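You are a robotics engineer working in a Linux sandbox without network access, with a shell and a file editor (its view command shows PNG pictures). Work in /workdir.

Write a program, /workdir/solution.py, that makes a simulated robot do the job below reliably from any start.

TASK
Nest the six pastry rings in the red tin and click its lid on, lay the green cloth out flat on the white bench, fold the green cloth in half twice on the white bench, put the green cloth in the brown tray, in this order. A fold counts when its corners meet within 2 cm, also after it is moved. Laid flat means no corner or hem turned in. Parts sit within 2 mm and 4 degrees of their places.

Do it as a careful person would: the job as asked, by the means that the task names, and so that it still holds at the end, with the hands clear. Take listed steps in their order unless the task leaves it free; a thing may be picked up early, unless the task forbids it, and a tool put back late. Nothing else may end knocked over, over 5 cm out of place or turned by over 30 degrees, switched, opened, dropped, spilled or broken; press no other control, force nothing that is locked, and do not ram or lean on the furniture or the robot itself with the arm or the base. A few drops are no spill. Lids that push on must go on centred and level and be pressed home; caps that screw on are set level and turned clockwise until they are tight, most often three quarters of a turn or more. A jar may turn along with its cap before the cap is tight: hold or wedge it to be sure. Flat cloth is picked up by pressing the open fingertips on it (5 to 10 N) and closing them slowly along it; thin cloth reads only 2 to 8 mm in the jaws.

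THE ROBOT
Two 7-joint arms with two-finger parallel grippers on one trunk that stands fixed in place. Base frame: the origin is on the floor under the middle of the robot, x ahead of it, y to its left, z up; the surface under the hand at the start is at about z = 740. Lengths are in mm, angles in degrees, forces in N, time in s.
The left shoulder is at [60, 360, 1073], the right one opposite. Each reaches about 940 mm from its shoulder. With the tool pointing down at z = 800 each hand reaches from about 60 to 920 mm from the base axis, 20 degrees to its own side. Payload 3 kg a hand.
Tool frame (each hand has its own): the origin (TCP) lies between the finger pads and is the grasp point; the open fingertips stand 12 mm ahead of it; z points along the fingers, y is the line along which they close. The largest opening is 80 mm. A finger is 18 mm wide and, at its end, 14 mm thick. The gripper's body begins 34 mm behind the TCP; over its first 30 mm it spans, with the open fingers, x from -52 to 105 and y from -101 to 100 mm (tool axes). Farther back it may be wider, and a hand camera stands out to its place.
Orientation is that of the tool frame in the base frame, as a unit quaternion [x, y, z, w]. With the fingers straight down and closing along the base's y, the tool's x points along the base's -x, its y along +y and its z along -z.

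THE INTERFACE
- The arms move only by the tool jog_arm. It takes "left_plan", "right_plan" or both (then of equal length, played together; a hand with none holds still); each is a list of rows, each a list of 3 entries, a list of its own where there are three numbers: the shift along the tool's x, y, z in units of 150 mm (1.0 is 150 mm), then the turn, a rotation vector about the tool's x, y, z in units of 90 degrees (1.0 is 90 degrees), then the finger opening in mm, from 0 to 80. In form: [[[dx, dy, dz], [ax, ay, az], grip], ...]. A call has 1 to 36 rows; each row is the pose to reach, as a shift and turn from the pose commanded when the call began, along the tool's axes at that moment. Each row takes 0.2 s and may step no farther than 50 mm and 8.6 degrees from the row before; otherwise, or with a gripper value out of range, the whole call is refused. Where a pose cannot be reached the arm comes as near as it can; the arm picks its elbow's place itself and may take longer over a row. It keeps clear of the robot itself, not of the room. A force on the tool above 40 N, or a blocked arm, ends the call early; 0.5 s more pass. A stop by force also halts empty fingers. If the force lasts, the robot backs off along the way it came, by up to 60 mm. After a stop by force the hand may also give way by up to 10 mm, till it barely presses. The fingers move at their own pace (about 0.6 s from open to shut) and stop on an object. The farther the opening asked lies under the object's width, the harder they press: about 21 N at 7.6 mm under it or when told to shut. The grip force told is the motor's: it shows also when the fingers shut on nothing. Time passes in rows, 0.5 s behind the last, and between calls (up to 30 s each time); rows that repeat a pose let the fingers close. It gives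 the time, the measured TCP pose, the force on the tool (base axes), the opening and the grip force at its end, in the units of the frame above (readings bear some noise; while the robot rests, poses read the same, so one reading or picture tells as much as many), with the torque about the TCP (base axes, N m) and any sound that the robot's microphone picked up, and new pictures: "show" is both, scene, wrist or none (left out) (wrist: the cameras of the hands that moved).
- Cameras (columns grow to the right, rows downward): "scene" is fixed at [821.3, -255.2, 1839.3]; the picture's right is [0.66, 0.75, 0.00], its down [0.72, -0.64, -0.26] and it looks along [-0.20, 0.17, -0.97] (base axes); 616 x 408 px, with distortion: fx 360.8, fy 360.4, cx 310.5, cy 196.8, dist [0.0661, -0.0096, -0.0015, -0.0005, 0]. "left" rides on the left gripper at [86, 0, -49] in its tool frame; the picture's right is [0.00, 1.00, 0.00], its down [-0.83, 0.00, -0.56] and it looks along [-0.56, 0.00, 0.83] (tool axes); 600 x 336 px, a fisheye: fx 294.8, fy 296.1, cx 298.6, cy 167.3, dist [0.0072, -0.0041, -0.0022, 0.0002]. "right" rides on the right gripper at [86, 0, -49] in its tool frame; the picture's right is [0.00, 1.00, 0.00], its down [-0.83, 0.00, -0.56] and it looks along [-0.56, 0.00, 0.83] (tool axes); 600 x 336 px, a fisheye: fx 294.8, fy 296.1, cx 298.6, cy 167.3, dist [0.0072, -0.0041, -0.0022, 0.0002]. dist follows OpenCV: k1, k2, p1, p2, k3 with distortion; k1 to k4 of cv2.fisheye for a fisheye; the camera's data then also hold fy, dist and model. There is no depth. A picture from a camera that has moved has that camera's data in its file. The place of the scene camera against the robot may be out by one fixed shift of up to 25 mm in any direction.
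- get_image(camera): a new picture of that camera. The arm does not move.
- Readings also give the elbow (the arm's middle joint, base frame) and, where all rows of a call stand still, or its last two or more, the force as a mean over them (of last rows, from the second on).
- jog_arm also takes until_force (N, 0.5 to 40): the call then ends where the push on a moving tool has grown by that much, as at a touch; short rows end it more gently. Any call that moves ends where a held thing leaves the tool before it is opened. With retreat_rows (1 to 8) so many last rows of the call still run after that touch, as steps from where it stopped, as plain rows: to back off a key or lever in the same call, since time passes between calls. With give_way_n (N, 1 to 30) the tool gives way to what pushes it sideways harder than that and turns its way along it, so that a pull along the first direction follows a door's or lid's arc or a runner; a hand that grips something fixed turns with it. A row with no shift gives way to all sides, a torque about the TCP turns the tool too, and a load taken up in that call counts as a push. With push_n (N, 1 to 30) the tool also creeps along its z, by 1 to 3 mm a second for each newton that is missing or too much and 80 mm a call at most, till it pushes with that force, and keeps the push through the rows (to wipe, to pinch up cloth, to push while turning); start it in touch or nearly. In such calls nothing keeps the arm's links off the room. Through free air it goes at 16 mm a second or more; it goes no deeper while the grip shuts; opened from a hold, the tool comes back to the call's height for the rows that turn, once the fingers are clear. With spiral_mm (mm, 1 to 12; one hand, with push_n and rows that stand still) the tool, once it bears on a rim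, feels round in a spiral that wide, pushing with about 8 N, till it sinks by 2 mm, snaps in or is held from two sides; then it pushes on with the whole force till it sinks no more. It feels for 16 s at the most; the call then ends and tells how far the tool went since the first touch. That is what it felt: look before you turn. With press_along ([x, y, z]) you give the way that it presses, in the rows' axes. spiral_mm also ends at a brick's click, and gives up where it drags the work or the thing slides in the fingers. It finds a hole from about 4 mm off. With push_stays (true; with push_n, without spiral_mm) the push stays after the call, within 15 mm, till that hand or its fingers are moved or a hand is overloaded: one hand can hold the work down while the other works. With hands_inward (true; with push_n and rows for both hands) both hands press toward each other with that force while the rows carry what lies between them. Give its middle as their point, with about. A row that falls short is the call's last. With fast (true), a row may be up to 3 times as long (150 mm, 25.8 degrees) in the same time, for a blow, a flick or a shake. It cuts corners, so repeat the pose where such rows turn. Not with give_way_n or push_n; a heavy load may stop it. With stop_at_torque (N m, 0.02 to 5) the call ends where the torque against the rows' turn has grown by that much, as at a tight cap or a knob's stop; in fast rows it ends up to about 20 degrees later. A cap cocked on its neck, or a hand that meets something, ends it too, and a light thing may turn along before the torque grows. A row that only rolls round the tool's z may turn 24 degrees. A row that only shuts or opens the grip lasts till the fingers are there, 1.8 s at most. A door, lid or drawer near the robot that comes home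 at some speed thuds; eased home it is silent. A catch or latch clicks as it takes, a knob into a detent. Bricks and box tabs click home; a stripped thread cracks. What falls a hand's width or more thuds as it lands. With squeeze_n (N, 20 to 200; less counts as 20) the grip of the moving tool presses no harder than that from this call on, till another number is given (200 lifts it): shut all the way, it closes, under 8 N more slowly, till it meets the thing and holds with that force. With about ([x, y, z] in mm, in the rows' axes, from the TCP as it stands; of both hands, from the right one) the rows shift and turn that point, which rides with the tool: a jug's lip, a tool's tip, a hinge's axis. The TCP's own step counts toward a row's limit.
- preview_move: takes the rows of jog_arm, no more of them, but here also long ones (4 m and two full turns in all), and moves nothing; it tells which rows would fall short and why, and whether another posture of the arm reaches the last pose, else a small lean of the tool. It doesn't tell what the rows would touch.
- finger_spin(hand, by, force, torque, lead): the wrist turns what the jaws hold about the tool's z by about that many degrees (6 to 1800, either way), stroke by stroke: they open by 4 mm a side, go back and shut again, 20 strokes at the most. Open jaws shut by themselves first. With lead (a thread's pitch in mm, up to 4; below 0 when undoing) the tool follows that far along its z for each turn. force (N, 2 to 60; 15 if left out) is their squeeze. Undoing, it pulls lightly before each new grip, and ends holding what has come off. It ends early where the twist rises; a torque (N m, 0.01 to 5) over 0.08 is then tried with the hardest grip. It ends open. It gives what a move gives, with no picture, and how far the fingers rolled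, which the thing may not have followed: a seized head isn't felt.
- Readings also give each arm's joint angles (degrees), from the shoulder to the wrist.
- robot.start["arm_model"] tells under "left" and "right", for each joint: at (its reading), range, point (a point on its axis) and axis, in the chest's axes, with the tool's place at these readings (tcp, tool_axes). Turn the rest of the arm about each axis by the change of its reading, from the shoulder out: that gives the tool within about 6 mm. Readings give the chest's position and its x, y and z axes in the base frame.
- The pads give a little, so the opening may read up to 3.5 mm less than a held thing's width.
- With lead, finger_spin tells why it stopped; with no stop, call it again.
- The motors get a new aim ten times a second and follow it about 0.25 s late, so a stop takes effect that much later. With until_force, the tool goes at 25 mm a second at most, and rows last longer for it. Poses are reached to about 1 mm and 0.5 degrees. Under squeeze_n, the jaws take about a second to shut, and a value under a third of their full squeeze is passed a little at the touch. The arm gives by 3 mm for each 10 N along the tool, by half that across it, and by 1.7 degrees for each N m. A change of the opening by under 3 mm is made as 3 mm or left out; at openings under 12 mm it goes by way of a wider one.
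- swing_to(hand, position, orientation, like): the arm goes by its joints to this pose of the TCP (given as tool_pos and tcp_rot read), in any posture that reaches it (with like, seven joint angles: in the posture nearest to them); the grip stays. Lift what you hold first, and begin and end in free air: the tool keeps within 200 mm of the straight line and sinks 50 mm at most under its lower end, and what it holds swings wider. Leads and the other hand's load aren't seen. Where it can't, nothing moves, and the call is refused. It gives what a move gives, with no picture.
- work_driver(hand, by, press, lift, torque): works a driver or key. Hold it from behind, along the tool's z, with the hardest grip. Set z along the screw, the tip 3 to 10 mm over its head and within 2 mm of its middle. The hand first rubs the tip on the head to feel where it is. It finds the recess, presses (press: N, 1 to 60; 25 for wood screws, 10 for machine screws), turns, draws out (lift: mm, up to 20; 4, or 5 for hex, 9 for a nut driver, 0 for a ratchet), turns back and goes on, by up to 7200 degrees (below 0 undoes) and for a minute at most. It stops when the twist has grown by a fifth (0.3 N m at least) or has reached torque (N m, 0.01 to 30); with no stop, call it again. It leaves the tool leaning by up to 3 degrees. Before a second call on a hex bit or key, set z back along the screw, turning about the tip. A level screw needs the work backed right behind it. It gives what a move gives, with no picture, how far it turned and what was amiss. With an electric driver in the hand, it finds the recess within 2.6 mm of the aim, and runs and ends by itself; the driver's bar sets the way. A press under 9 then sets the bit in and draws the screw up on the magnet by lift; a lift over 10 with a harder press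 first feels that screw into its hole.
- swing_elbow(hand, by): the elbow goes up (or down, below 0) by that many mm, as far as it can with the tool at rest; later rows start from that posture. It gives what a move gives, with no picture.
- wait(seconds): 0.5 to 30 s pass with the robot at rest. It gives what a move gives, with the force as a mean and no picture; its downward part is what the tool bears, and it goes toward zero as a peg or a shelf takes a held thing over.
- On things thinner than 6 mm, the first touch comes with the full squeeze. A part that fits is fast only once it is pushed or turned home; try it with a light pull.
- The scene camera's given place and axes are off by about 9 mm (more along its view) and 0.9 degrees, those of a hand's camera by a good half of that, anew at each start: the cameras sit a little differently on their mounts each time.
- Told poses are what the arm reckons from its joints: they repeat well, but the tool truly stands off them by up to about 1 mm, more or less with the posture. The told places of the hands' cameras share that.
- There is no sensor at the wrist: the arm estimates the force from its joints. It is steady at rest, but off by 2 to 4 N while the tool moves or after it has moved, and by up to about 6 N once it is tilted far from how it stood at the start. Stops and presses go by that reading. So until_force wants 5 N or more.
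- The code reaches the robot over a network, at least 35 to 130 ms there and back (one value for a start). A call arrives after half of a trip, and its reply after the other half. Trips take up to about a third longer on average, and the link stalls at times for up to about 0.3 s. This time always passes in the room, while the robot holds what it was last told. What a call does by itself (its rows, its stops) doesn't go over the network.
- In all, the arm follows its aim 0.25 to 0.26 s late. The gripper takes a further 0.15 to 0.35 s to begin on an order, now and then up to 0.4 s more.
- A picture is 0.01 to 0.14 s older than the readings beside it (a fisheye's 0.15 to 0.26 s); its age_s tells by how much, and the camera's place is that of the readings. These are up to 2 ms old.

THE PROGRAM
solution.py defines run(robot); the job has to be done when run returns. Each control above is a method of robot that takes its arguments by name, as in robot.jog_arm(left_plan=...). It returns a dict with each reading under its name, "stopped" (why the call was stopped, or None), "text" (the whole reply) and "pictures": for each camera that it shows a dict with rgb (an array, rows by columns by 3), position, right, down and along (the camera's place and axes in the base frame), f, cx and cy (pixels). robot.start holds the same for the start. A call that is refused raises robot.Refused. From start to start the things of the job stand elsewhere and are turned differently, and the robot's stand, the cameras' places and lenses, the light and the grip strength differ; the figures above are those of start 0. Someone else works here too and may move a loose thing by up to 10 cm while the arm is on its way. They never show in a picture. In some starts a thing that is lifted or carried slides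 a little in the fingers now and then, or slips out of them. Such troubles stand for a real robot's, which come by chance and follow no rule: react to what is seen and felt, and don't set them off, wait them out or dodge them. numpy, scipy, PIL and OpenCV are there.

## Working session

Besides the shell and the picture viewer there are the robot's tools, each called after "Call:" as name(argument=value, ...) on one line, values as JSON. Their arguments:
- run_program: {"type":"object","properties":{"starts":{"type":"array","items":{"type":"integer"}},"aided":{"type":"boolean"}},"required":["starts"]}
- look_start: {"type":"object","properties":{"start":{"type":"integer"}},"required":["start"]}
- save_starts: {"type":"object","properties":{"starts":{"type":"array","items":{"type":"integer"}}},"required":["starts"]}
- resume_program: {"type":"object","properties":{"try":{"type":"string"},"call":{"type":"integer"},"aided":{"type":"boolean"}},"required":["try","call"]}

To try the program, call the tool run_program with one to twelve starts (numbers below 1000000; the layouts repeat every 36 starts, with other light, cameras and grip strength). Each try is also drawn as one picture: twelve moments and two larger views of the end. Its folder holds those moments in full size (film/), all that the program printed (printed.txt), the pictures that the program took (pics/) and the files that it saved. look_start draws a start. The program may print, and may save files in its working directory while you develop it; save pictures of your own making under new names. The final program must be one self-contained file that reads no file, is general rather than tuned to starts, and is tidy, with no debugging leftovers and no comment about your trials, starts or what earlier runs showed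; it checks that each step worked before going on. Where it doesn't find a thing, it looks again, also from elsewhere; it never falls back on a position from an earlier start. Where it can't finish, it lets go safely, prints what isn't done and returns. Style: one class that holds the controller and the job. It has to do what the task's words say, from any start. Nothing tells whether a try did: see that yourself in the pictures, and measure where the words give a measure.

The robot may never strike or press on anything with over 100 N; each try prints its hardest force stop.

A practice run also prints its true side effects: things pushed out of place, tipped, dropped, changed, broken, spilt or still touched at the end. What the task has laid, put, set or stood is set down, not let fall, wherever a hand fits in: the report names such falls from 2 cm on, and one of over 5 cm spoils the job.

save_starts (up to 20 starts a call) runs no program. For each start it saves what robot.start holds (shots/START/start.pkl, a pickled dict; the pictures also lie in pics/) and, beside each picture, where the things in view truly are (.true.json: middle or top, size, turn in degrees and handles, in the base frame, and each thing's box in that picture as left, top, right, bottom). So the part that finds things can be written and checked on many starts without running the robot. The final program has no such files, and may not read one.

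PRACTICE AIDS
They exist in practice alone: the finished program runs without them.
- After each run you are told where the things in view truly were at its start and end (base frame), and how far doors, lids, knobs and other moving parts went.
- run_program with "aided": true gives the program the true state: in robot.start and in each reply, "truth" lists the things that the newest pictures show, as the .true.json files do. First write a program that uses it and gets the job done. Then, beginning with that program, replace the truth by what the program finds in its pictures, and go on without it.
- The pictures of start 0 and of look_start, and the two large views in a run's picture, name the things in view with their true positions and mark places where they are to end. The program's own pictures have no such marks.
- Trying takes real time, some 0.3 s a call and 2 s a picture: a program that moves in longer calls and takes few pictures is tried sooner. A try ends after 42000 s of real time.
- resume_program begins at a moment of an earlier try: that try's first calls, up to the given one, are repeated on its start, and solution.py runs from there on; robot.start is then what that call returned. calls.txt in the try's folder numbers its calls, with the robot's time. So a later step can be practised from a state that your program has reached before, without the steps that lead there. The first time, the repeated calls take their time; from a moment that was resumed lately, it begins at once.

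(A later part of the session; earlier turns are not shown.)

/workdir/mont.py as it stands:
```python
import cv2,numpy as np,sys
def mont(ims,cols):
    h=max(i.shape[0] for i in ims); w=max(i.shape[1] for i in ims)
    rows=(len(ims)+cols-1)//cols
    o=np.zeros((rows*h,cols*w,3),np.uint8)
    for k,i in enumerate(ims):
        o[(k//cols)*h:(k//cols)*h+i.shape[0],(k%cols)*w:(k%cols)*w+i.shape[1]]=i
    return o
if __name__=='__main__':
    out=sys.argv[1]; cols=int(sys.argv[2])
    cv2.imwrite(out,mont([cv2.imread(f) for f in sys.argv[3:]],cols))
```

```bash
cd /workdir; cat mm.py; cat dev/cd.py dev/f1.py dev/dev.py
```

```text
import sys,glob,cv2,pickle,numpy as np
from mont import mont
# mm.py RUN cols scale start:N ... : cropped maps with truth corners numbered
sys.path.insert(0,'dev')
ims=[]; sc=float(sys.argv[3])
for it in sys.argv[4:]:
    st,ns=it.split(':')
    for n in ns.split(','):
        d=glob.glob(f'runs/{sys.argv[1]}_start{st}')[0]
        im=cv2.imread(f'{d}/m{int(n):03d}.jpg')[45:320,75:440]
        im=np.clip(im*1.35,0,255).astype(np.uint8)
        im=cv2.resize(im,None,fx=sc,fy=sc,interpolation=cv2.INTER_AREA if sc<1 else cv2.INTER_CUBIC); cv2.putText(im,f'{st}:{n}',(3,14),0,.5,(0,255,255),1); ims.append(im)
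cv2.imwrite('view/a.png',mont(ims,int(sys.argv[2])))
def own(s):
    c=s.T.get('cloth')
    if not c: return ''
    o=np.array(c['own_corners']); d=np.linalg.norm(o[:,None]-o,axis=2); n=np.sort(d,axis=1)
    return f"own {[[int(round(v)) for v in p] for p in o]} nn {n[:,1].max():.0f} all {d.max():.0f} open {c['lies_open']} top {c['top_z']:.0f}".replace(', ',',')
def mapimg(s,shot,points=None):
    rgb=pickle.load(open(f'p{shot.n:03d}_{shot.hand}.pkl','rb'))[0]['rgb']
    im=map_of(shot,np.ascontiguousarray(rgb[...,::-1]))
    if points is not None:
        for c in find_corners(points): cv2.circle(im,tuple(int(v) for v in to_cells(c.tip)),4,(0,255,255),1)
    for p in (s.T.get('cloth') or {}).get('own_corners',[]): cv2.drawMarker(im,tuple(int(v) for v in to_cells(p)),(0,0,255),cv2.MARKER_CROSS,5,1)
    cv2.imwrite(f'm{shot.n:03d}.jpg',im[:400,130:650][::-1,::-1])
_shoot=Dev.shoot
def shoot(s,hand):
    s.last=_shoot(s,hand); return s.last
Dev.shoot=shoot
def rs(r): return f"mid {r.middle} ax {r.axis:.0f} L {r.lengths} B {r.breadths} rough {r.rough:.0f} blunt {r.blunt:.0f}"
def see_show(s,a,r):
    r=r[0]
    mapimg(s,s.last,r)
    if r is None: return 'none'
    return f"area {area(r)/1e3:.0f} "+' '.join(f"({c.tip[0]:.0f},{c.tip[1]:.0f} a{c.angle:.0f} b{c.blunt:.0f})" for c in find_corners(r))+'\n      '+rs(fit_rectangle(r))+'\n      '+own(s)
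traced('cloth_outline',see_show)
def G(s): return f"gaps {s.gap(LEFT)} {s.gap(RIGHT)}"
def F(s,h): return np.array(s.state[h+'_contact_force'])
_jog=Dev.jog
def jog(s,plans,**o):
    _jog(s,plans,**o)
    if 'push_n' in o and 'press_along' not in o and list(plans.values())[0][-1][2]==0: s.log('pinch',*[f"{x} {s.pose(x)} Fz {F(s,x)[2]:.0f} gap {s.gap(x)}" for x in plans])
Dev.jog=jog
traced('stretch',lambda s,a,r:f"{r:.0f} {G(s)} F {F(s,LEFT)} {F(s,RIGHT)}")
traced('trail',lambda s,a,r:f"{a[1]:.0f} gap {s.gap(a[0])}")
traced('lay',lambda s,a,r:f"{G(s)} {s.pose(LEFT)} {s.pose(RIGHT)}")
traced('slide_tin',lambda s,a,r:f"{s.places['tin']}")
traced('find_tray',lambda s,a,r:rs(s.tray)+f" true {s.T.get('brown tray',{}).get('centre')}")
traced('make_room',lambda s,a,r:f"work {s.work} near {s.near_edge:.0f} left {s.left_edge:.0f}")
traced('choose_edge',lambda s,a,r:'none' if r is None else f"{r.corners[LEFT].tip} {r.corners[RIGHT].tip} way {r.way} flaw {r.flaw:.0f}")
for _n in ('put_down','lay_by_diagonal','lay_by_edge','take_anywhere','fold_first','fold_second','stow','slide_tray','spread'): traced(_n)
_seam=seam_contrast
def seam_contrast(shot,start,along):
    r=_seam(shot,start,along); log(f'   seam p{shot.n} {start} {heading(along):.0f} {r:.3f}'); return r
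MOUNTS={27:([4.58,-3.06,6.69,.52,-.66,.04,.32],[-2.85,-2.75,8.06,-.21,.23,-.01,.33]),11:([.93,1.96,-12.39,-.07,.4,-.62,.09],[4.05,3.38,.16,-.43,.86,.04,.12])}
def resumed(robot,st=None,mount=None):
    s=Dev(robot); s.scene()
    s.mount={h:np.array(m,float) for h,m in zip(HANDS,mount or MOUNTS[st])}
    for h in HANDS: s.grip[h]=80. if s.gap(h)>12 else 0.
    b=s.T['white bench']['top']; s.near_edge=b[0]-340; s.left_edge=b[1]+610
    t=s.T.get('tin') or s.T['lid']; s.places={'tin':np.r_[t['centre'][:2],BENCH_Z]}; s.places['lid']=s.places['tin']; s.nested=[*RINGS,'lid']
    c=np.array(s.T['brown tray']['centre'][:2] if 'brown tray' in s.T else s.T['shift tray']['top'][:2]); s.tray_home=(np.array([b[0]-140,b[1]-400.]),0.)
    s.tray=SimpleNamespace(middle=c,axis=0.,corners=c+np.array([[-160,-125],[160,-125],[160,125],[-160,125.]]))
    s.work=np.array([max(s.near_edge+190,600),max(b[1]+70,20)],float); s.cloth=np.array(s.T['cloth']['centre'][:2])
    return s
_carry=Job.move_pair
def move_pair(s,*a,**k):
    r=_carry(s,*a,**k)
    if getattr(s,'verbose',0): s.scene(); s.log('  carry',np.array(a[-1][:5]),G(s),own(s))
    return r
Job.move_pair=move_pair
def J(s): return ' '.join(str([int(q) for q in s.state[h+'_joint angles']]).replace(' ','') for h in HANDS)
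_cn=corner_near
def corner_near(shot,xy,way,reach,z=BENCH_Z+2):
    s=Dev.me
    try: r=_cn(shot,xy,way,reach,z)
    except Failed: mapimg(s,shot); log(f'   corner p{shot.n} {shot.hand} NOT FOUND near {xy}'); raise
    c=r; r=c.tip
    o=np.array((s.T.get('cloth') or {}).get('own_corners',[[0,0,0]])); o=o[np.argsort(np.linalg.norm(o[:,:2]-r,axis=1)+(o[:,2]>765)*99)]
    mapimg(s,shot); log(f'   corner p{shot.n} {shot.hand} {r} moved {r-xy} true-seen {o[0,:2]-r} z{o[0,2]:.0f} a{c.angle:.0f}'); return c
_init=Dev.__init__
def init(s,robot): _init(s,robot); Dev.me=s; s.stroke=8.; s.peel=12.; s.k1=(29.,54.); s.scoop_pitch=11.
Dev.__init__=init
def rel(s,line):
    o=oc(s); f=direction(line-90); l=direction(line); d=np.linalg.norm(o[:,None]-o,axis=2)
    return f"(v,u,z) {[[round((q-o[0])[:2]@f),round((q-o[0])[:2]@l),round(q[2])] for q in o]} nn {np.sort(d,axis=1)[:,1].max():.0f} all {d.max():.0f}".replace(', ',',')
def side_views(s,xy,yaws,hand=LEFT):
    s.grip[hand]=80.
    for yaw in yaws:
        p=pose_at(np.array(xy)-25*direction(yaw),795,yaw); s.look_from(hand,p,z=800)
def oc(s): s.scene(); return np.array(s.T['cloth']['own_corners'])
def dbg(s):
    if getattr(s,'verbose',0): s.scene(); s.log('  at',s.pose(LEFT),s.pose(RIGHT),G(s),own(s))
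    if getattr(s,'verbose',0)>1 and s.pose(LEFT)[2]<800: s.shoot(LEFT); s.shoot(RIGHT)
Job.dbg=dbg
_pinch=Job.pinch
def pinch(s,poses,ways=None):
    _pinch(s,poses,ways); s.dbg()
Job.pinch=pinch
def spread_rows(s,hand,openings,pitches,now_pitch,fw,pin):
    here=s.pose(hand); g0=max(s.gap(hand),4); out=[]
    for g,p in zip(openings,pitches):
        q=shifted(turned(here,across(fw),p-now_pitch),pin*fw*(max(g,4)-g0)/2)
        r=s.rows(hand,[q])[0]; r[2]=float(g); out.append(r)
    return out

_see=Job.see_cloth
def see_cloth(s,*a,**k):
    if s.state['clock']>getattr(s,'limit',1500): raise RuntimeError('dev time limit')
    return _see(s,*a,**k)
Job.see_cloth=see_cloth
MOUNTS[10]=[[-2.2, -0.43, -7.26, 0.24, -0.1, -0.14, 0.26], [3.31, -0.51, 7.36, 0.13, 0.21, -0.07, 0.35]]
def shake(s,hands,offsets):
    s.jog({h:s.rows(h,[shifted(s.pose(h),np.array(o,float)) for o in offsets]) for h in hands},fast=True)

_swing=Job.swing
def swing(s,pairs):
    t=s.state['clock']; _swing(s,pairs); s.log('swing',f"{s.state['clock']-t-.6:.1f} of {len(pairs)*.2:.1f}",G(s))
Job.swing=swing
def corner_views(s,tag,hand,tip,yaw0,views):
    s.park(OTHER[hand]); s.grip[hand]=80.; ns=[]
    for dy,tilt,z,d in views:
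        yaw=yaw0+dy; m=s.bearing(hand,tip)-SIDE[hand]*45; yaw=m+wrap(yaw-m)
        p=pose_at(tip,z,yaw,tilt); p[:2]-=(tool_axes(p)@CAMERA)[:2]+d*direction(yaw)
        if s.slack(hand,p)<5: ns.append(0); continue
        ns.append(s.look_from(hand,p,z=805).n)
    s.go(hand,s.lean(hand,raised(s.pose(hand),860)))
    s.log('VIEWS',tag,hand,ns,tip,round(yaw0))
def rel2(s,line):
    o=oc(s); f=direction(line-90); l=direction(line); d=np.linalg.norm(o[:,None]-o,axis=2)
    k=[[round((q-o[0])[:2]@f),round((q-o[0])[:2]@l),round(q[2])] for q in o]
    return f"{k} nn {np.sort(d,axis=1)[:,1].max():.0f} all {d.max():.0f} top {s.T['cloth']['top_z']:.0f}".replace(', ',',')
def mark(s,*a):
    s.log('MARK',*a); print(f"[{s.state['clock']:.0f}]",*a)
V1=[(0,-15,795,85),(0,25,815,10)]
V2=[(0,-15,797,85),(45,-15,797,85),(-45,-15,797,85),(0,25,815,10)]
def attempt(s):
    pts=s.spread(); s.scene(); mark(s,'flat',own(s))
    s.verbose=1; s.fold_first(pts); s.verbose=0
    pts=s.see_cloth(); mark(s,'fold1',rel2(s,45))
    tips,line=rear_corners(pts,45)
    for h in HANDS: corner_views(s,'f1'+h[0],LEFT,tips[h],heading(inward(line,h)),V1)
    o=oc(s); d=np.linalg.norm(o[:,None]-o,axis=2)
    if np.sort(d,axis=1)[:,1].max()>30: raise Failed('fold 1 is off')
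    pts=s.see_cloth(); s.verbose=1; s.fold_second(pts); s.verbose=0
    pts=s.see_cloth(); mark(s,'fold2',rel2(s,90))
    tips,line=rear_corners(pts,90)
    corner_views(s,'f2',LEFT,tips[LEFT],heading(inward(line,LEFT)),V2)
    return pts
def finish(s,pts):
    far=np.sort(pts[:,0])[-40:].mean()
    s.slide_tray(np.array([far+155,fit_rectangle(pts).middle[1]]),90)
    s.stow(s.see_cloth()); mark(s,'stowed',rel2(s,90))
    s.slide_tray(*s.tray_home); s.slide_tin(s.tin_home); mark(s,'home',rel2(s,0))
def exp(s):
    s.limit=980
    s.fill_tin(); s.tin_home=s.places['tin'][:2]; s.log('MOUNT',[np.round(s.mount[h],2).tolist() for h in HANDS]); s.make_room()
    for _ in range(2):
        try: pts=attempt(s); break
        except Failed as e: s.verbose=0; mark(s,'failed',e); s.put_down()
    else: return
    finish(s,pts)
def run(robot):
    s=Dev(robot); guarded(s,lambda:exp(s))


import pickle, time, traceback
np.set_printoptions(precision=1, suppress=True, linewidth=220)
def log(*a):
    with open('log.txt','a') as f: print(*a,file=f)
def tname(n): return n.replace(' pastry ring','').replace('red tin lid','lid').replace('red tin','tin').replace('green cloth','cloth')
class Dev(Job):
    n=0
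    def __init__(s,robot):
        super().__init__(robot); s.T={}; s.see(robot.start); s.t0=time.time()
    def see(s,r):
        for t in r.get('truth') or []: s.T[tname(t['name'])]=t
    def log(s,*a): log(f"[{s.state['clock']:.0f}s p{s.n}]",*a)
    def jog(s,plans,**o):
        super().jog(plans,**o)
        for l in s.state['text'].split('\n'):
            if not l.startswith(('left_','right_','chest','clock','left joints allow','right joints allow','stops so far')) and 'as much as was asked' not in l: s.log('  !',l[:200])
    def shoot(s,hand):
        real=s.robot.get_image; box={}
        class P:
            def get_image(_,camera):
                box['r']=real(camera=camera); return box['r']
        rob=s.robot; s.robot=P()
        try: shot=super().shoot(hand)
        finally: s.robot=rob
        s.n+=1; s.see(box['r']); shot.n=s.n
        pickle.dump((box['r']['pictures'][hand],box['r'].get('truth'),dict(hand=hand,pose=shot.pose,gap=s.gap(hand),tint=s.tint[hand],mount=s.mount[hand])),open(f'p{s.n:03d}_{hand}.pkl','wb'))
        return shot
    def scene(s):
        r=s.robot.get_image(camera='scene'); s.n+=1; s.see(r)
        pickle.dump((r['pictures']['scene'],r.get('truth'),{}),open(f'p{s.n:03d}_scene.pkl','wb'))
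def traced(name,show=lambda s,a,r:''):
    f=getattr(Job,name)
    def g(s,*a,**k):
        try: r=f(s,*a,**k)
        except Failed as e:
            s.log(name,'FAILED',e); raise
        s.log(name,*[x for x in a if isinstance(x,str)],show(s,a,r)); return r
    setattr(Dev,name,g)
def guarded(s,f):
    try: f()
    except Failed as e: s.log('FAILED',e); print('FAILED',e)
    except Exception: s.log(traceback.format_exc()); print(traceback.format_exc()[-400:])
    s.log('END real',int(time.time()-s.t0))
```

```bash
cd /workdir; cat src/30_control.py src/70_fold.py src/50_room.py
```

```text
class Job:
    """The robot's controller and the job."""

    def __init__(self, robot):
        self.robot = robot
        self.state = robot.start
        chest = np.array(self.state["chest position"])
        self.shoulder = {h: chest + self.state["arm_model"][h]["point"][0] for h in HANDS}
        self.grip = {hand: 80.0 for hand in HANDS}
        self.mount = {hand: np.zeros(7) for hand in HANDS}
        self.tint = {}
        self.places = {}
        self.nested = []
        self.pile = np.zeros((0, 2))
        self.load = {hand: None for hand in HANDS}
        self.hold = np.zeros(3)
        self.off_centre = {hand: 0.0 for hand in HANDS}
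        self.tin_bias = 0.0
        self.snapped = False
        self.near_edge = self.left_edge = None
        self.work = self.cloth = self.tray = self.tray_home = None

    # ------------------------------------------------------------ arms

    def pose(self, hand):
        """The hand's pose, with its yaw unwound as far as the wrist is."""
        position = np.array(self.state[hand + "_tool_pos"], float)
        axes = Rotation.from_quat(self.state[hand + "_tcp_rot"]).as_matrix()
        yaw, tilt, roll = Rotation.from_matrix(axes @ DOWN).as_euler("ZYX", degrees=True)
        wound = self.bearing(hand, position) + SIDE[hand] * self.state[hand + "_joint angles"][6]
        return np.r_[position, wound + wrap(yaw - wound), tilt, roll]

    def gap(self, hand):
        return self.state[hand + "_finger_gap"]

    def bearing(self, hand, xy):
        return heading(xy[:2] - self.shoulder[hand][:2])

    def slack(self, hand, pose):
        """How far a pose lies within the arm's reach and the wrist's range; below 0, outside."""
        axis = tool_axes(pose)[:, 2]
        wrist = pose[:3] - 207 * axis - self.shoulder[hand]
        depth = wrist @ axis
        span = np.hypot(np.linalg.norm(wrist - depth * axis) - 88, depth)
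        twist = SIDE[hand] * (pose[3] - self.bearing(hand, pose))
        return min(712 - span, span - 245, 2 * (twist + 192), 2 * (102 - twist))

    def path_slack(self, hand, poses):
        return min(self.slack(hand, a + (b - a) * t) for a, b in zip(poses, poses[1:])
                   for t in np.linspace(0, 1, 9)[1:])

    def move(self, paths, speed=220.0, dwell=0, **options):
        """Takes hands through lists of poses together; tells whether they got there."""
        poses = {hand: [self.pose(hand)] for hand in paths}
        for goals in zip(*paths.values()):
            steps = [goal - poses[hand][-1] for hand, goal in zip(paths, goals)]
            count = int(np.ceil(max(max(np.linalg.norm(step[:3]) / min(0.2 * speed, 48),
                                        (np.linalg.norm(step[3:5]) + abs(step[5])) / 8, 1e-3)
                                    for step in steps)))
            for hand, step in zip(paths, steps):
                start = poses[hand][-1]
                poses[hand] += [start + step * (i + 1) / count for i in range(count)]
        poses = {hand: rows[1:] + rows[-1:] * dwell for hand, rows in poses.items()}
        for first in range(0, max(len(next(iter(poses.values()))) - 1, 1), 35):
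            chunk = {hand: rows[first:first + 36] for hand, rows in poses.items()}
            self.jog({hand: self.rows(hand, rows) for hand, rows in chunk.items()}, **options)
            if self.state["stopped"] or any(np.linalg.norm(self.pose(hand)[:3] - rows[-1][:3]) > 16
                                            for hand, rows in chunk.items()):
                return False
        return True

    def rows(self, hand, poses):
        here = self.pose(hand)
        axes = tool_axes(here)
        return [[((pose[:3] - here[:3]) @ axes / 150).tolist(),
                 (Rotation.from_matrix(axes.T @ tool_axes(pose)).as_rotvec(degrees=True) / 90).tolist(),
                 self.grip[hand]] for pose in poses]

    def jog(self, plans, **options):
        try:
            self.state = self.robot.jog_arm(**{h + "_plan": rows for h, rows in plans.items()}, **options)
        except self.robot.Refused as refusal:
            raise Failed(f"a move was refused: {refusal}") from refusal
        self.snapped |= any(line.startswith("heard") and ("snap" in line or "click" in line)
                            for line in self.state["text"].splitlines())

    def go(self, hand, *poses, **options):
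        return self.move({hand: poses}, **options)

    def settle(self, hand, pose):
        """Goes to a pose close by, as exactly as the arm can."""
        for _ in range(3):
            self.go(hand, pose, speed=120, dwell=1)
            if np.linalg.norm(self.pose(hand)[:2] - pose[:2]) < 0.4:
                break

    def fingers(self, hands, *openings, **options):
        """Takes the fingers through these openings while the hands stand still."""
        openings = [float(np.clip(opening, 0, 80)) for opening in openings]
        self.jog({hand: [[[0, 0, 0], [0, 0, 0], opening] for opening in openings] for hand in hands},
                 **options)
        self.grip.update({hand: openings[-1] for hand in hands})

    def route(self, hand, start, goal, z):
        """Poses that lead from start to goal at the height z or above, within reach."""
        ends = [raised(start, max(start[2], z)), raised(goal, max(goal[2], z))]
        routes = [ends]
        bearings = [self.bearing(hand, end) for end in ends]
        for radius in (560, 460, 660):
            easy = [np.r_[self.shoulder[hand][:2] + radius * direction(bearing), end[2:]]
                    for bearing, end in zip(bearings, ends)]
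            routes.append([ends[0], *easy, ends[1]])
        return max(routes, key=lambda poses: min(self.path_slack(hand, poses), 0)) + [goal]

    def travel(self, hand, goal, z=SAFE_Z, **options):
        poses = self.route(hand, self.pose(hand), goal, z)
        moving = [b for a, b in zip([self.pose(hand)] + poses, poses) if np.abs(b - a).max() > 1]
        return self.go(hand, *(moving or [goal]), **options)

    def park(self, hand):
        """Takes a hand out of the other's way."""
        rest = pose_at([400, SIDE[hand] * 470], 1060)
        if np.linalg.norm(self.pose(hand) - rest) > 10:
            self.travel(hand, rest)
            self.straighten(hand)

    def straighten(self, hand):
        """Brings the elbow back on top if it has wandered off."""
        joints = self.state[hand + "_joint angles"]
        if abs(joints[2]) > 45 or abs(joints[4]) > 60:
            pose = self.pose(hand)
            bearing = self.bearing(hand, pose)
            like = [-SIDE[hand] * bearing, 0, 0, 135, 0, 45, SIDE[hand] * (pose[3] - bearing)]
            try:
                self.state = self.robot.swing_to(
                    hand=hand, position=pose[:3].tolist(),
                    orientation=self.state[hand + "_tcp_rot"], like=[float(q) for q in like])
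            except self.robot.Refused:
                pass

    # ------------------------------------------------------------ cameras

    def shoot(self, hand):
        picture = self.robot.get_image(camera=hand)["pictures"][hand]
        if hand not in self.tint:
            self.tint[hand] = bench_tint(picture["rgb"])
        return make_shot(picture, hand, self.pose(hand), self.gap(hand), self.tint[hand], self.mount[hand])

    def look_from(self, hand, pose, z=SAFE_Z):
        self.travel(hand, pose, z, dwell=3)
        return self.shoot(hand)

    def view_pose(self, hand, xy, height, yaw=0.0):
        """A pose within reach from which the camera, about this high, has xy in mid view."""
        for tilt in (30, 20, 10, 0, -10):
            pose = pose_at(xy, BENCH_Z, yaw, tilt)
            axes = tool_axes(pose)
            ray = axes @ unit([-0.5, 0.0, 0.866])
            pose[:3] += ray * height / ray[2] - axes @ CAMERA
            if self.slack(hand, pose) > 15:
                return pose
        middle = self.shoulder[hand][:2] + 520 * direction(self.bearing(hand, pose))
        if np.linalg.norm(middle - xy) < 30:
            return pose_at(middle, 1000, 0, 20)
        return self.view_pose(hand, xy + 30 * unit(middle - xy), height, yaw)

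    # ------------------------------------------------------------ folding and stowing the cloth

    def end_poses(self, tips, line, grips, taking):
        """Poses on the bench at the corners of an end: open to take it, or shut to lay it there."""
        tilt, poses = splay(np.linalg.norm(tips[LEFT] - tips[RIGHT]) - 30), {}
        for hand, grip in grips.items():
            inside, pitch = grip.taking if taking else grip.leaving
            xy = tips[hand] + inside * direction(line - 90) + grip.side * inward(line, hand, 90)
            pose = turned(self.pinch_pose(hand, xy, heading(inward(line, hand, grip.toe)), tilt), direction(line), pitch)
            poses[hand] = shifted(pose, TIP * (UP + tool_axes(pose)[:, 2]) * [-1, -1, 0])
        return poses

    def take_end(self, points, line, grips, ways=None):
        """Pinches the rear end of the cloth at both corners and lifts it a little."""
        tips, line = rear_corners(points, line)
        shots = self.hover(self.end_poses(tips, line, grips, True), points, {hand: grips[hand].opening for hand in HANDS})
        tips = {hand: corner_near(shots[hand], tips[hand], inward(line, hand), 25).tip for hand in HANDS}
        line = pair_between(tips[LEFT], tips[RIGHT], line).line
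        self.pinch(self.end_poses(tips, line, grips, True), ways and dict.fromkeys(HANDS, direction(line - 90)))
        grasp = self.as_held(Pair(0, 0, 0, line, 0, grips[LEFT].toe, grips[RIGHT].toe))
        grasp = grasp._replace(span=grasp.span - (0 if ways else 5))
        self.carry_cloth(ahead(grasp, 15, PRESS_Z + 60), speed=100)
        return grasp

    def drape(self, hem, length, grips, shifts, guide):
        """Hangs the cloth from its held end, lays the other end down at a place and brings the held one over it.

        The held corners stay the same side up throughout, so that they come to lie flat.  Each is
        shifted, forward and to the left, against the corner under it.  The guide's corner counts most.
        """
        inside, half = grips[guide].leaving[0], length / 2
        hang = length - (42 if grips[guide].toe < 90 else inside - 8)
        self.carry_cloth(ahead(hem, -75, BENCH_Z + hang + 45), speed=170, dwell=5)
        self.carry_cloth(ahead(hem, -75, BENCH_Z + hang + 23), ahead(hem, 90, BENCH_Z + hang - 44),
                         ahead(hem, half + 20, BENCH_Z + hang - half + 30), speed=120, dwell=3)
        tips = {hand: hem[:2] - (hem.span / 2 + grips[hand].side) * inward(hem.line, hand, 90) for hand in HANDS}

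        def seen(hand, reach):
            return corner_near(self.shoot(hand), tips[hand], inward(hem.line, hand), reach, BENCH_Z + 3).tip

        def approach(*steps, **options):
            line = pair_between(tips[LEFT], tips[RIGHT], hem.line).line
            axes = np.array([direction(line - 90), direction(line)])
            poses = self.end_poses({hand: tips[hand] + shifts[hand] @ axes for hand in HANDS}, line, grips, False)
            apart = (poses[OTHER[guide]] - poses[guide])[:2]
            poses[OTHER[guide]][:2] = poses[guide][:2] + unit(apart) * min(np.linalg.norm(apart), hem.span + 1)
            paths = {hand: [shifted(pose, np.r_[distance * axes[0], height, SIDE[hand] * (grips[hand].toe - 90) * share])
                            for distance, height, share in steps] for hand, pose in poses.items()}
            self.check_hold(HANDS, self.move({hand: [self.lean(hand, pose) if pose[2] > 810 else pose for pose in path]
                                              for hand, path in paths.items()}, **options))
            self.dbg()
            return axes[0]

        error, run = seen(guide, 70) - tips[guide], half - inside - 5
        tips = {hand: tips[hand] + error for hand in HANDS}
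        approach((run, run + 5, 1), (run / 2, run / 2 + 12, 0.5), (15, 38, 0), speed=100, dwell=3)
        tips = {hand: seen(hand, 35) for hand in HANDS}
        approach((2, 26, 0), (0, 13, 0), speed=50, dwell=1)
        self.cloth = np.array(ahead(hem, half / 2, 0)[:2])
        return approach((0, 10, 0), dwell=1)

    def fold_first(self, points):
        """Folds the flat cloth by its left end, and lays it aslant so that both hands can take it again.

        At the end that is taken next, the lower layer is left a margin for a finger to stand on.
        """
        grips = dict.fromkeys(HANDS, ONE_LAYER)
        grasp = self.take_end(points, 0.0, grips)
        hem = Pair(max(self.near_edge + 142, 560), min(self.left_edge - 330, 230), 0.0, 45.0, grasp.span)
        self.drape(hem, LENGTH, grips, {LEFT: [2, MARGIN], RIGHT: [9, MARGIN]}, RIGHT)
        self.smooth_corners(LAYER, 8)

    def fold_second(self, points):
        """Folds the halved cloth by its nearer end, and lays it with its crease away from the robot."""
        grips = {LEFT: OPEN_SIDE, RIGHT: CREASE_SIDE}
        grasp = self.take_end(points, 135.0, grips, True)
        hem = grasp._replace(x=max(self.near_edge + 45, 420), y=0.0, line=90.0)
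        forward = self.drape(hem, BREADTH, grips, {LEFT: [-19, 16], RIGHT: [-12, 16]}, LEFT)
        for force in (6, 15):
            self.fingers(HANDS, 0, 0, 0, 0, push_n=force)
        self.dbg()
        self.rub({hand: grip.opening + 4 for hand, grip in grips.items()}, dict.fromkeys(HANDS, forward), 25)
        self.dbg()
        self.lift_hands(HANDS, 40)
        self.dbg()
        self.lift_hands(HANDS, 40)

    def stow(self, points):
        """Takes the folded cloth by its far crease and draws it over the rim into the tray, which stands beyond."""
        tips, line = rear_corners(points, 270.0)
        tips, line = {hand: tips[OTHER[hand]] for hand in HANDS}, line - 180
        opening, inside = 36.0, 25.0

        def at_crease():
            crease = pair_between(tips[LEFT], tips[RIGHT], line)
            return crease._replace(span=crease.span - 70, pitch=11.0)

        shots = self.hover(self.pair_poses(ahead(at_crease(), opening / 2 - inside, 0)._replace(pitch=0)), points,
                           dict.fromkeys(HANDS, opening))
        tips = {hand: corner_near(shots[hand], tips[hand], inward(line + 180, OTHER[hand]), 25, BENCH_Z + 8).tip
                for hand in HANDS}
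        self.pinch(self.pair_poses(ahead(at_crease(), opening / 2 - inside - 2, 0)),
                   dict.fromkeys(HANDS, -direction(line - 90)))
        grasp = ahead(at_crease(), -inside, 0)._replace(pitch=0)
        self.carry_cloth(ahead(grasp, 8, TRAY_RIM_Z + 35), speed=60)
        end = ahead(Pair(*self.tray.middle, 0.0, self.tray.axis, grasp.span), BREADTH / 4 - inside + 4, 0)
        self.carry_cloth(ahead(end, -120, TRAY_RIM_Z + 35), ahead(end, -50, TRAY_RIM_Z + 20),
                         ahead(end, 0, TRAY_RIM_Z + 8), speed=70, dwell=2)
        self.fingers(HANDS, 14, 26, 26)
        self.move({hand: [shifted(self.pose(hand), np.r_[12 * direction(end.line - 90), 8])] for hand in HANDS}, speed=40)
        self.lift_hands(HANDS)
        self.cloth = self.tray.middle

    # ------------------------------------------------------------ making room

    def slide_tin(self, xy):
        """Takes the closed tin by its knob and shifts it, barely off the bench, without turning it."""
        for _ in range(6):
            hand, foot = self.tin_hand(), self.seat("lid")
            if np.linalg.norm(foot[:2] - xy) < 12:
                return
            self.park(OTHER[hand])
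            grasps = [pose_at(foot, foot[2] + hold_height("lid"), self.bearing(hand, foot) + SIDE[hand] * twist, tilt)
                      for tilt in TILTS for twist in sorted(range(-180, 91, 15), key=abs)]
            grasp = max(grasps, key=lambda pose: min(8, self.slack(hand, self.close_view(hand, pose)), self.path_slack(
                hand, [shifted(pose, 50 * UP), pose, np.r_[xy, pose[2:]], np.r_[xy, pose[2] + 50, pose[3:]]])))
            self.grip[hand] = KNOB + 16
            fits = detect_round(self.look_from(hand, self.close_view(hand, grasp)), "lid", foot[2])
            if not fits:
                self.places["lid"] = self.places["tin"]
                self.find_again("lid")
            self.places["tin"] = np.r_[(fits[0].foot if fits else self.places["lid"])[:2], BENCH_Z]
            if fits and np.linalg.norm(fits[0].foot - foot) < 12:
                grasp[:2] = fits[0].foot[:2]
                self.shift_tin(hand, grasp, xy)
        raise Failed("the tin could not be shifted")

    def shift_tin(self, hand, grasp, xy):
        self.go(hand, shifted(grasp, 45 * UP), shifted(grasp, 20 * UP), speed=150)
        try:
            self.grasp(hand, "lid", grasp, self.seat("lid"))
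        except Failed:
            return self.release(hand)
        start = shifted(self.pose(hand), 2 * UP)
        goal = np.r_[xy, start[2:]]
        ease = np.r_[unit(goal - start)[:2], 0.0] * min(6, np.linalg.norm(goal - start) / 8)
        if self.go(hand, start, shifted(start, ease), shifted(start, 3 * ease), shifted(goal, -3 * ease),
                   shifted(goal, -ease), goal, speed=100):
            self.go(hand, shifted(goal, -5 * UP), until_force=6)
        self.places["tin"] = np.r_[self.pose(hand)[:2], BENCH_Z]
        return self.release(hand)

    def find_tray(self):
        """Looks for the tray, first where it was last seen."""
        spots = [(x, y) for y in (-420, -200) for x in (560, 420, 700)]
        self.grip[RIGHT] = 80.0
        for xy in ([] if self.tray is None else [self.tray.middle]) + spots:
            for _ in range(2):
                tray = detect_tray(self.look_from(RIGHT, self.view_pose(RIGHT, np.array(xy, float), 440)))
                if tray is None:
                    break
                if np.linalg.norm(tray.middle - xy) < 70:
                    self.tray = tray
                    return
                xy = tray.middle
        raise Failed("the tray is not found")

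    def slide_tray(self, xy, axis):
        """Takes the tray by a long rim and slides it to a place, with its long sides at this heading.

        It turns at the right end of the bench and goes to and from the middle on the far side.
        """
        self.park(LEFT)
        for _ in range(5):
            self.find_tray()
            start, goal = np.r_[self.tray.middle, self.tray.axis], np.r_[xy, axis]
            if np.linalg.norm(goal[:2] - start[:2]) < 10 and abs(goal[2] - start[2]) < 4:
                return
            right, left = sorted((start, goal), key=lambda place: place[1])
            bend = np.r_[left[0], right[1], left[2]] if left[1] - right[1] > 100 else (start + goal) / 2
            places = [start + share * (bend - start) for share in (0, 0.04, 0.15, 0.36, 0.57, 0.78, 0.95)]
            places += [bend + share * (goal - bend) for share in (0.05, 0.22, 0.43, 0.64, 0.85, 0.96, 1)]
            path = [pose_at(place[:2] + (TRAY[1] / 2 - 1) * across(direction(place[2])), TRAY_RIM_Z + 2, place[2])
                    for place in places]
            self.grip[RIGHT] = 24.0
            self.travel(RIGHT, shifted(path[0], 24 * UP), z=830, dwell=2)
            if self.go(RIGHT, path[0], until_force=6):
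                self.fingers([RIGHT], 0, 0)
                if self.gap(RIGHT) > LEAST_GAP and self.go(RIGHT, *path[1:], speed=100):
                    self.tray.middle = xy
                self.fingers([RIGHT], 16, 16)
            self.go(RIGHT, shifted(self.pose(RIGHT), 50 * UP), speed=150)
        raise Failed("the tray could not be slid")

    def make_room(self):
        """Chooses where on the bench to work on the cloth, and takes the tin out of the way."""
        self.park(LEFT)
        self.find_tray()
        self.tray_home = (self.tray.middle, self.tray.axis)
        self.work = np.array([max(self.near_edge + 190, 600), max(self.tray.corners[:, 1].max() + 345, 20)])
        self.cloth = self.work
        aside = np.array([730, self.left_edge - 80])
        if self.places["tin"][1] < aside[1] - 30 or self.places["tin"][0] < aside[0] - 100:
            self.slide_tin(aside)
```

```bash
cd /workdir; python3 mm.py 076 5 0.85 37:53,59,62,65,68 39:54,60,63,66,69 44:54,60,63,66,70 46:51,57,61,65,68 49:51,57,60,63,67; grep -h swing runs/076_start37/log.txt | head -12
```

```text
[436s p52] swing 2.4 of 2.4 gaps 2.5 1.9
[440s p52] swing 3.0 of 2.4 gaps 2.5 1.9
[507s p57] swing 2.6 of 2.4 gaps 2.1 2.9
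[511s p57] swing 2.9 of 2.4 gaps 2.1 2.9
[575s p61] swing 2.5 of 2.4 gaps 3.0 1.9
[579s p61] swing 3.8 of 2.4 gaps 3.0 1.9
[647s p64] swing 2.9 of 2.4 gaps 3.1 2.9
[652s p64] swing 3.7 of 2.4 gaps 3.1 2.9
[712s p67] swing 2.6 of 2.4 gaps 2.2 3.4
[717s p67] swing 4.4 of 2.4 gaps 2.2 3.4
[778s p70] swing 2.6 of 2.4 gaps 2.2 5.1
[782s p70] swing 2.4 of 2.4 gaps 2.2 5.1
```

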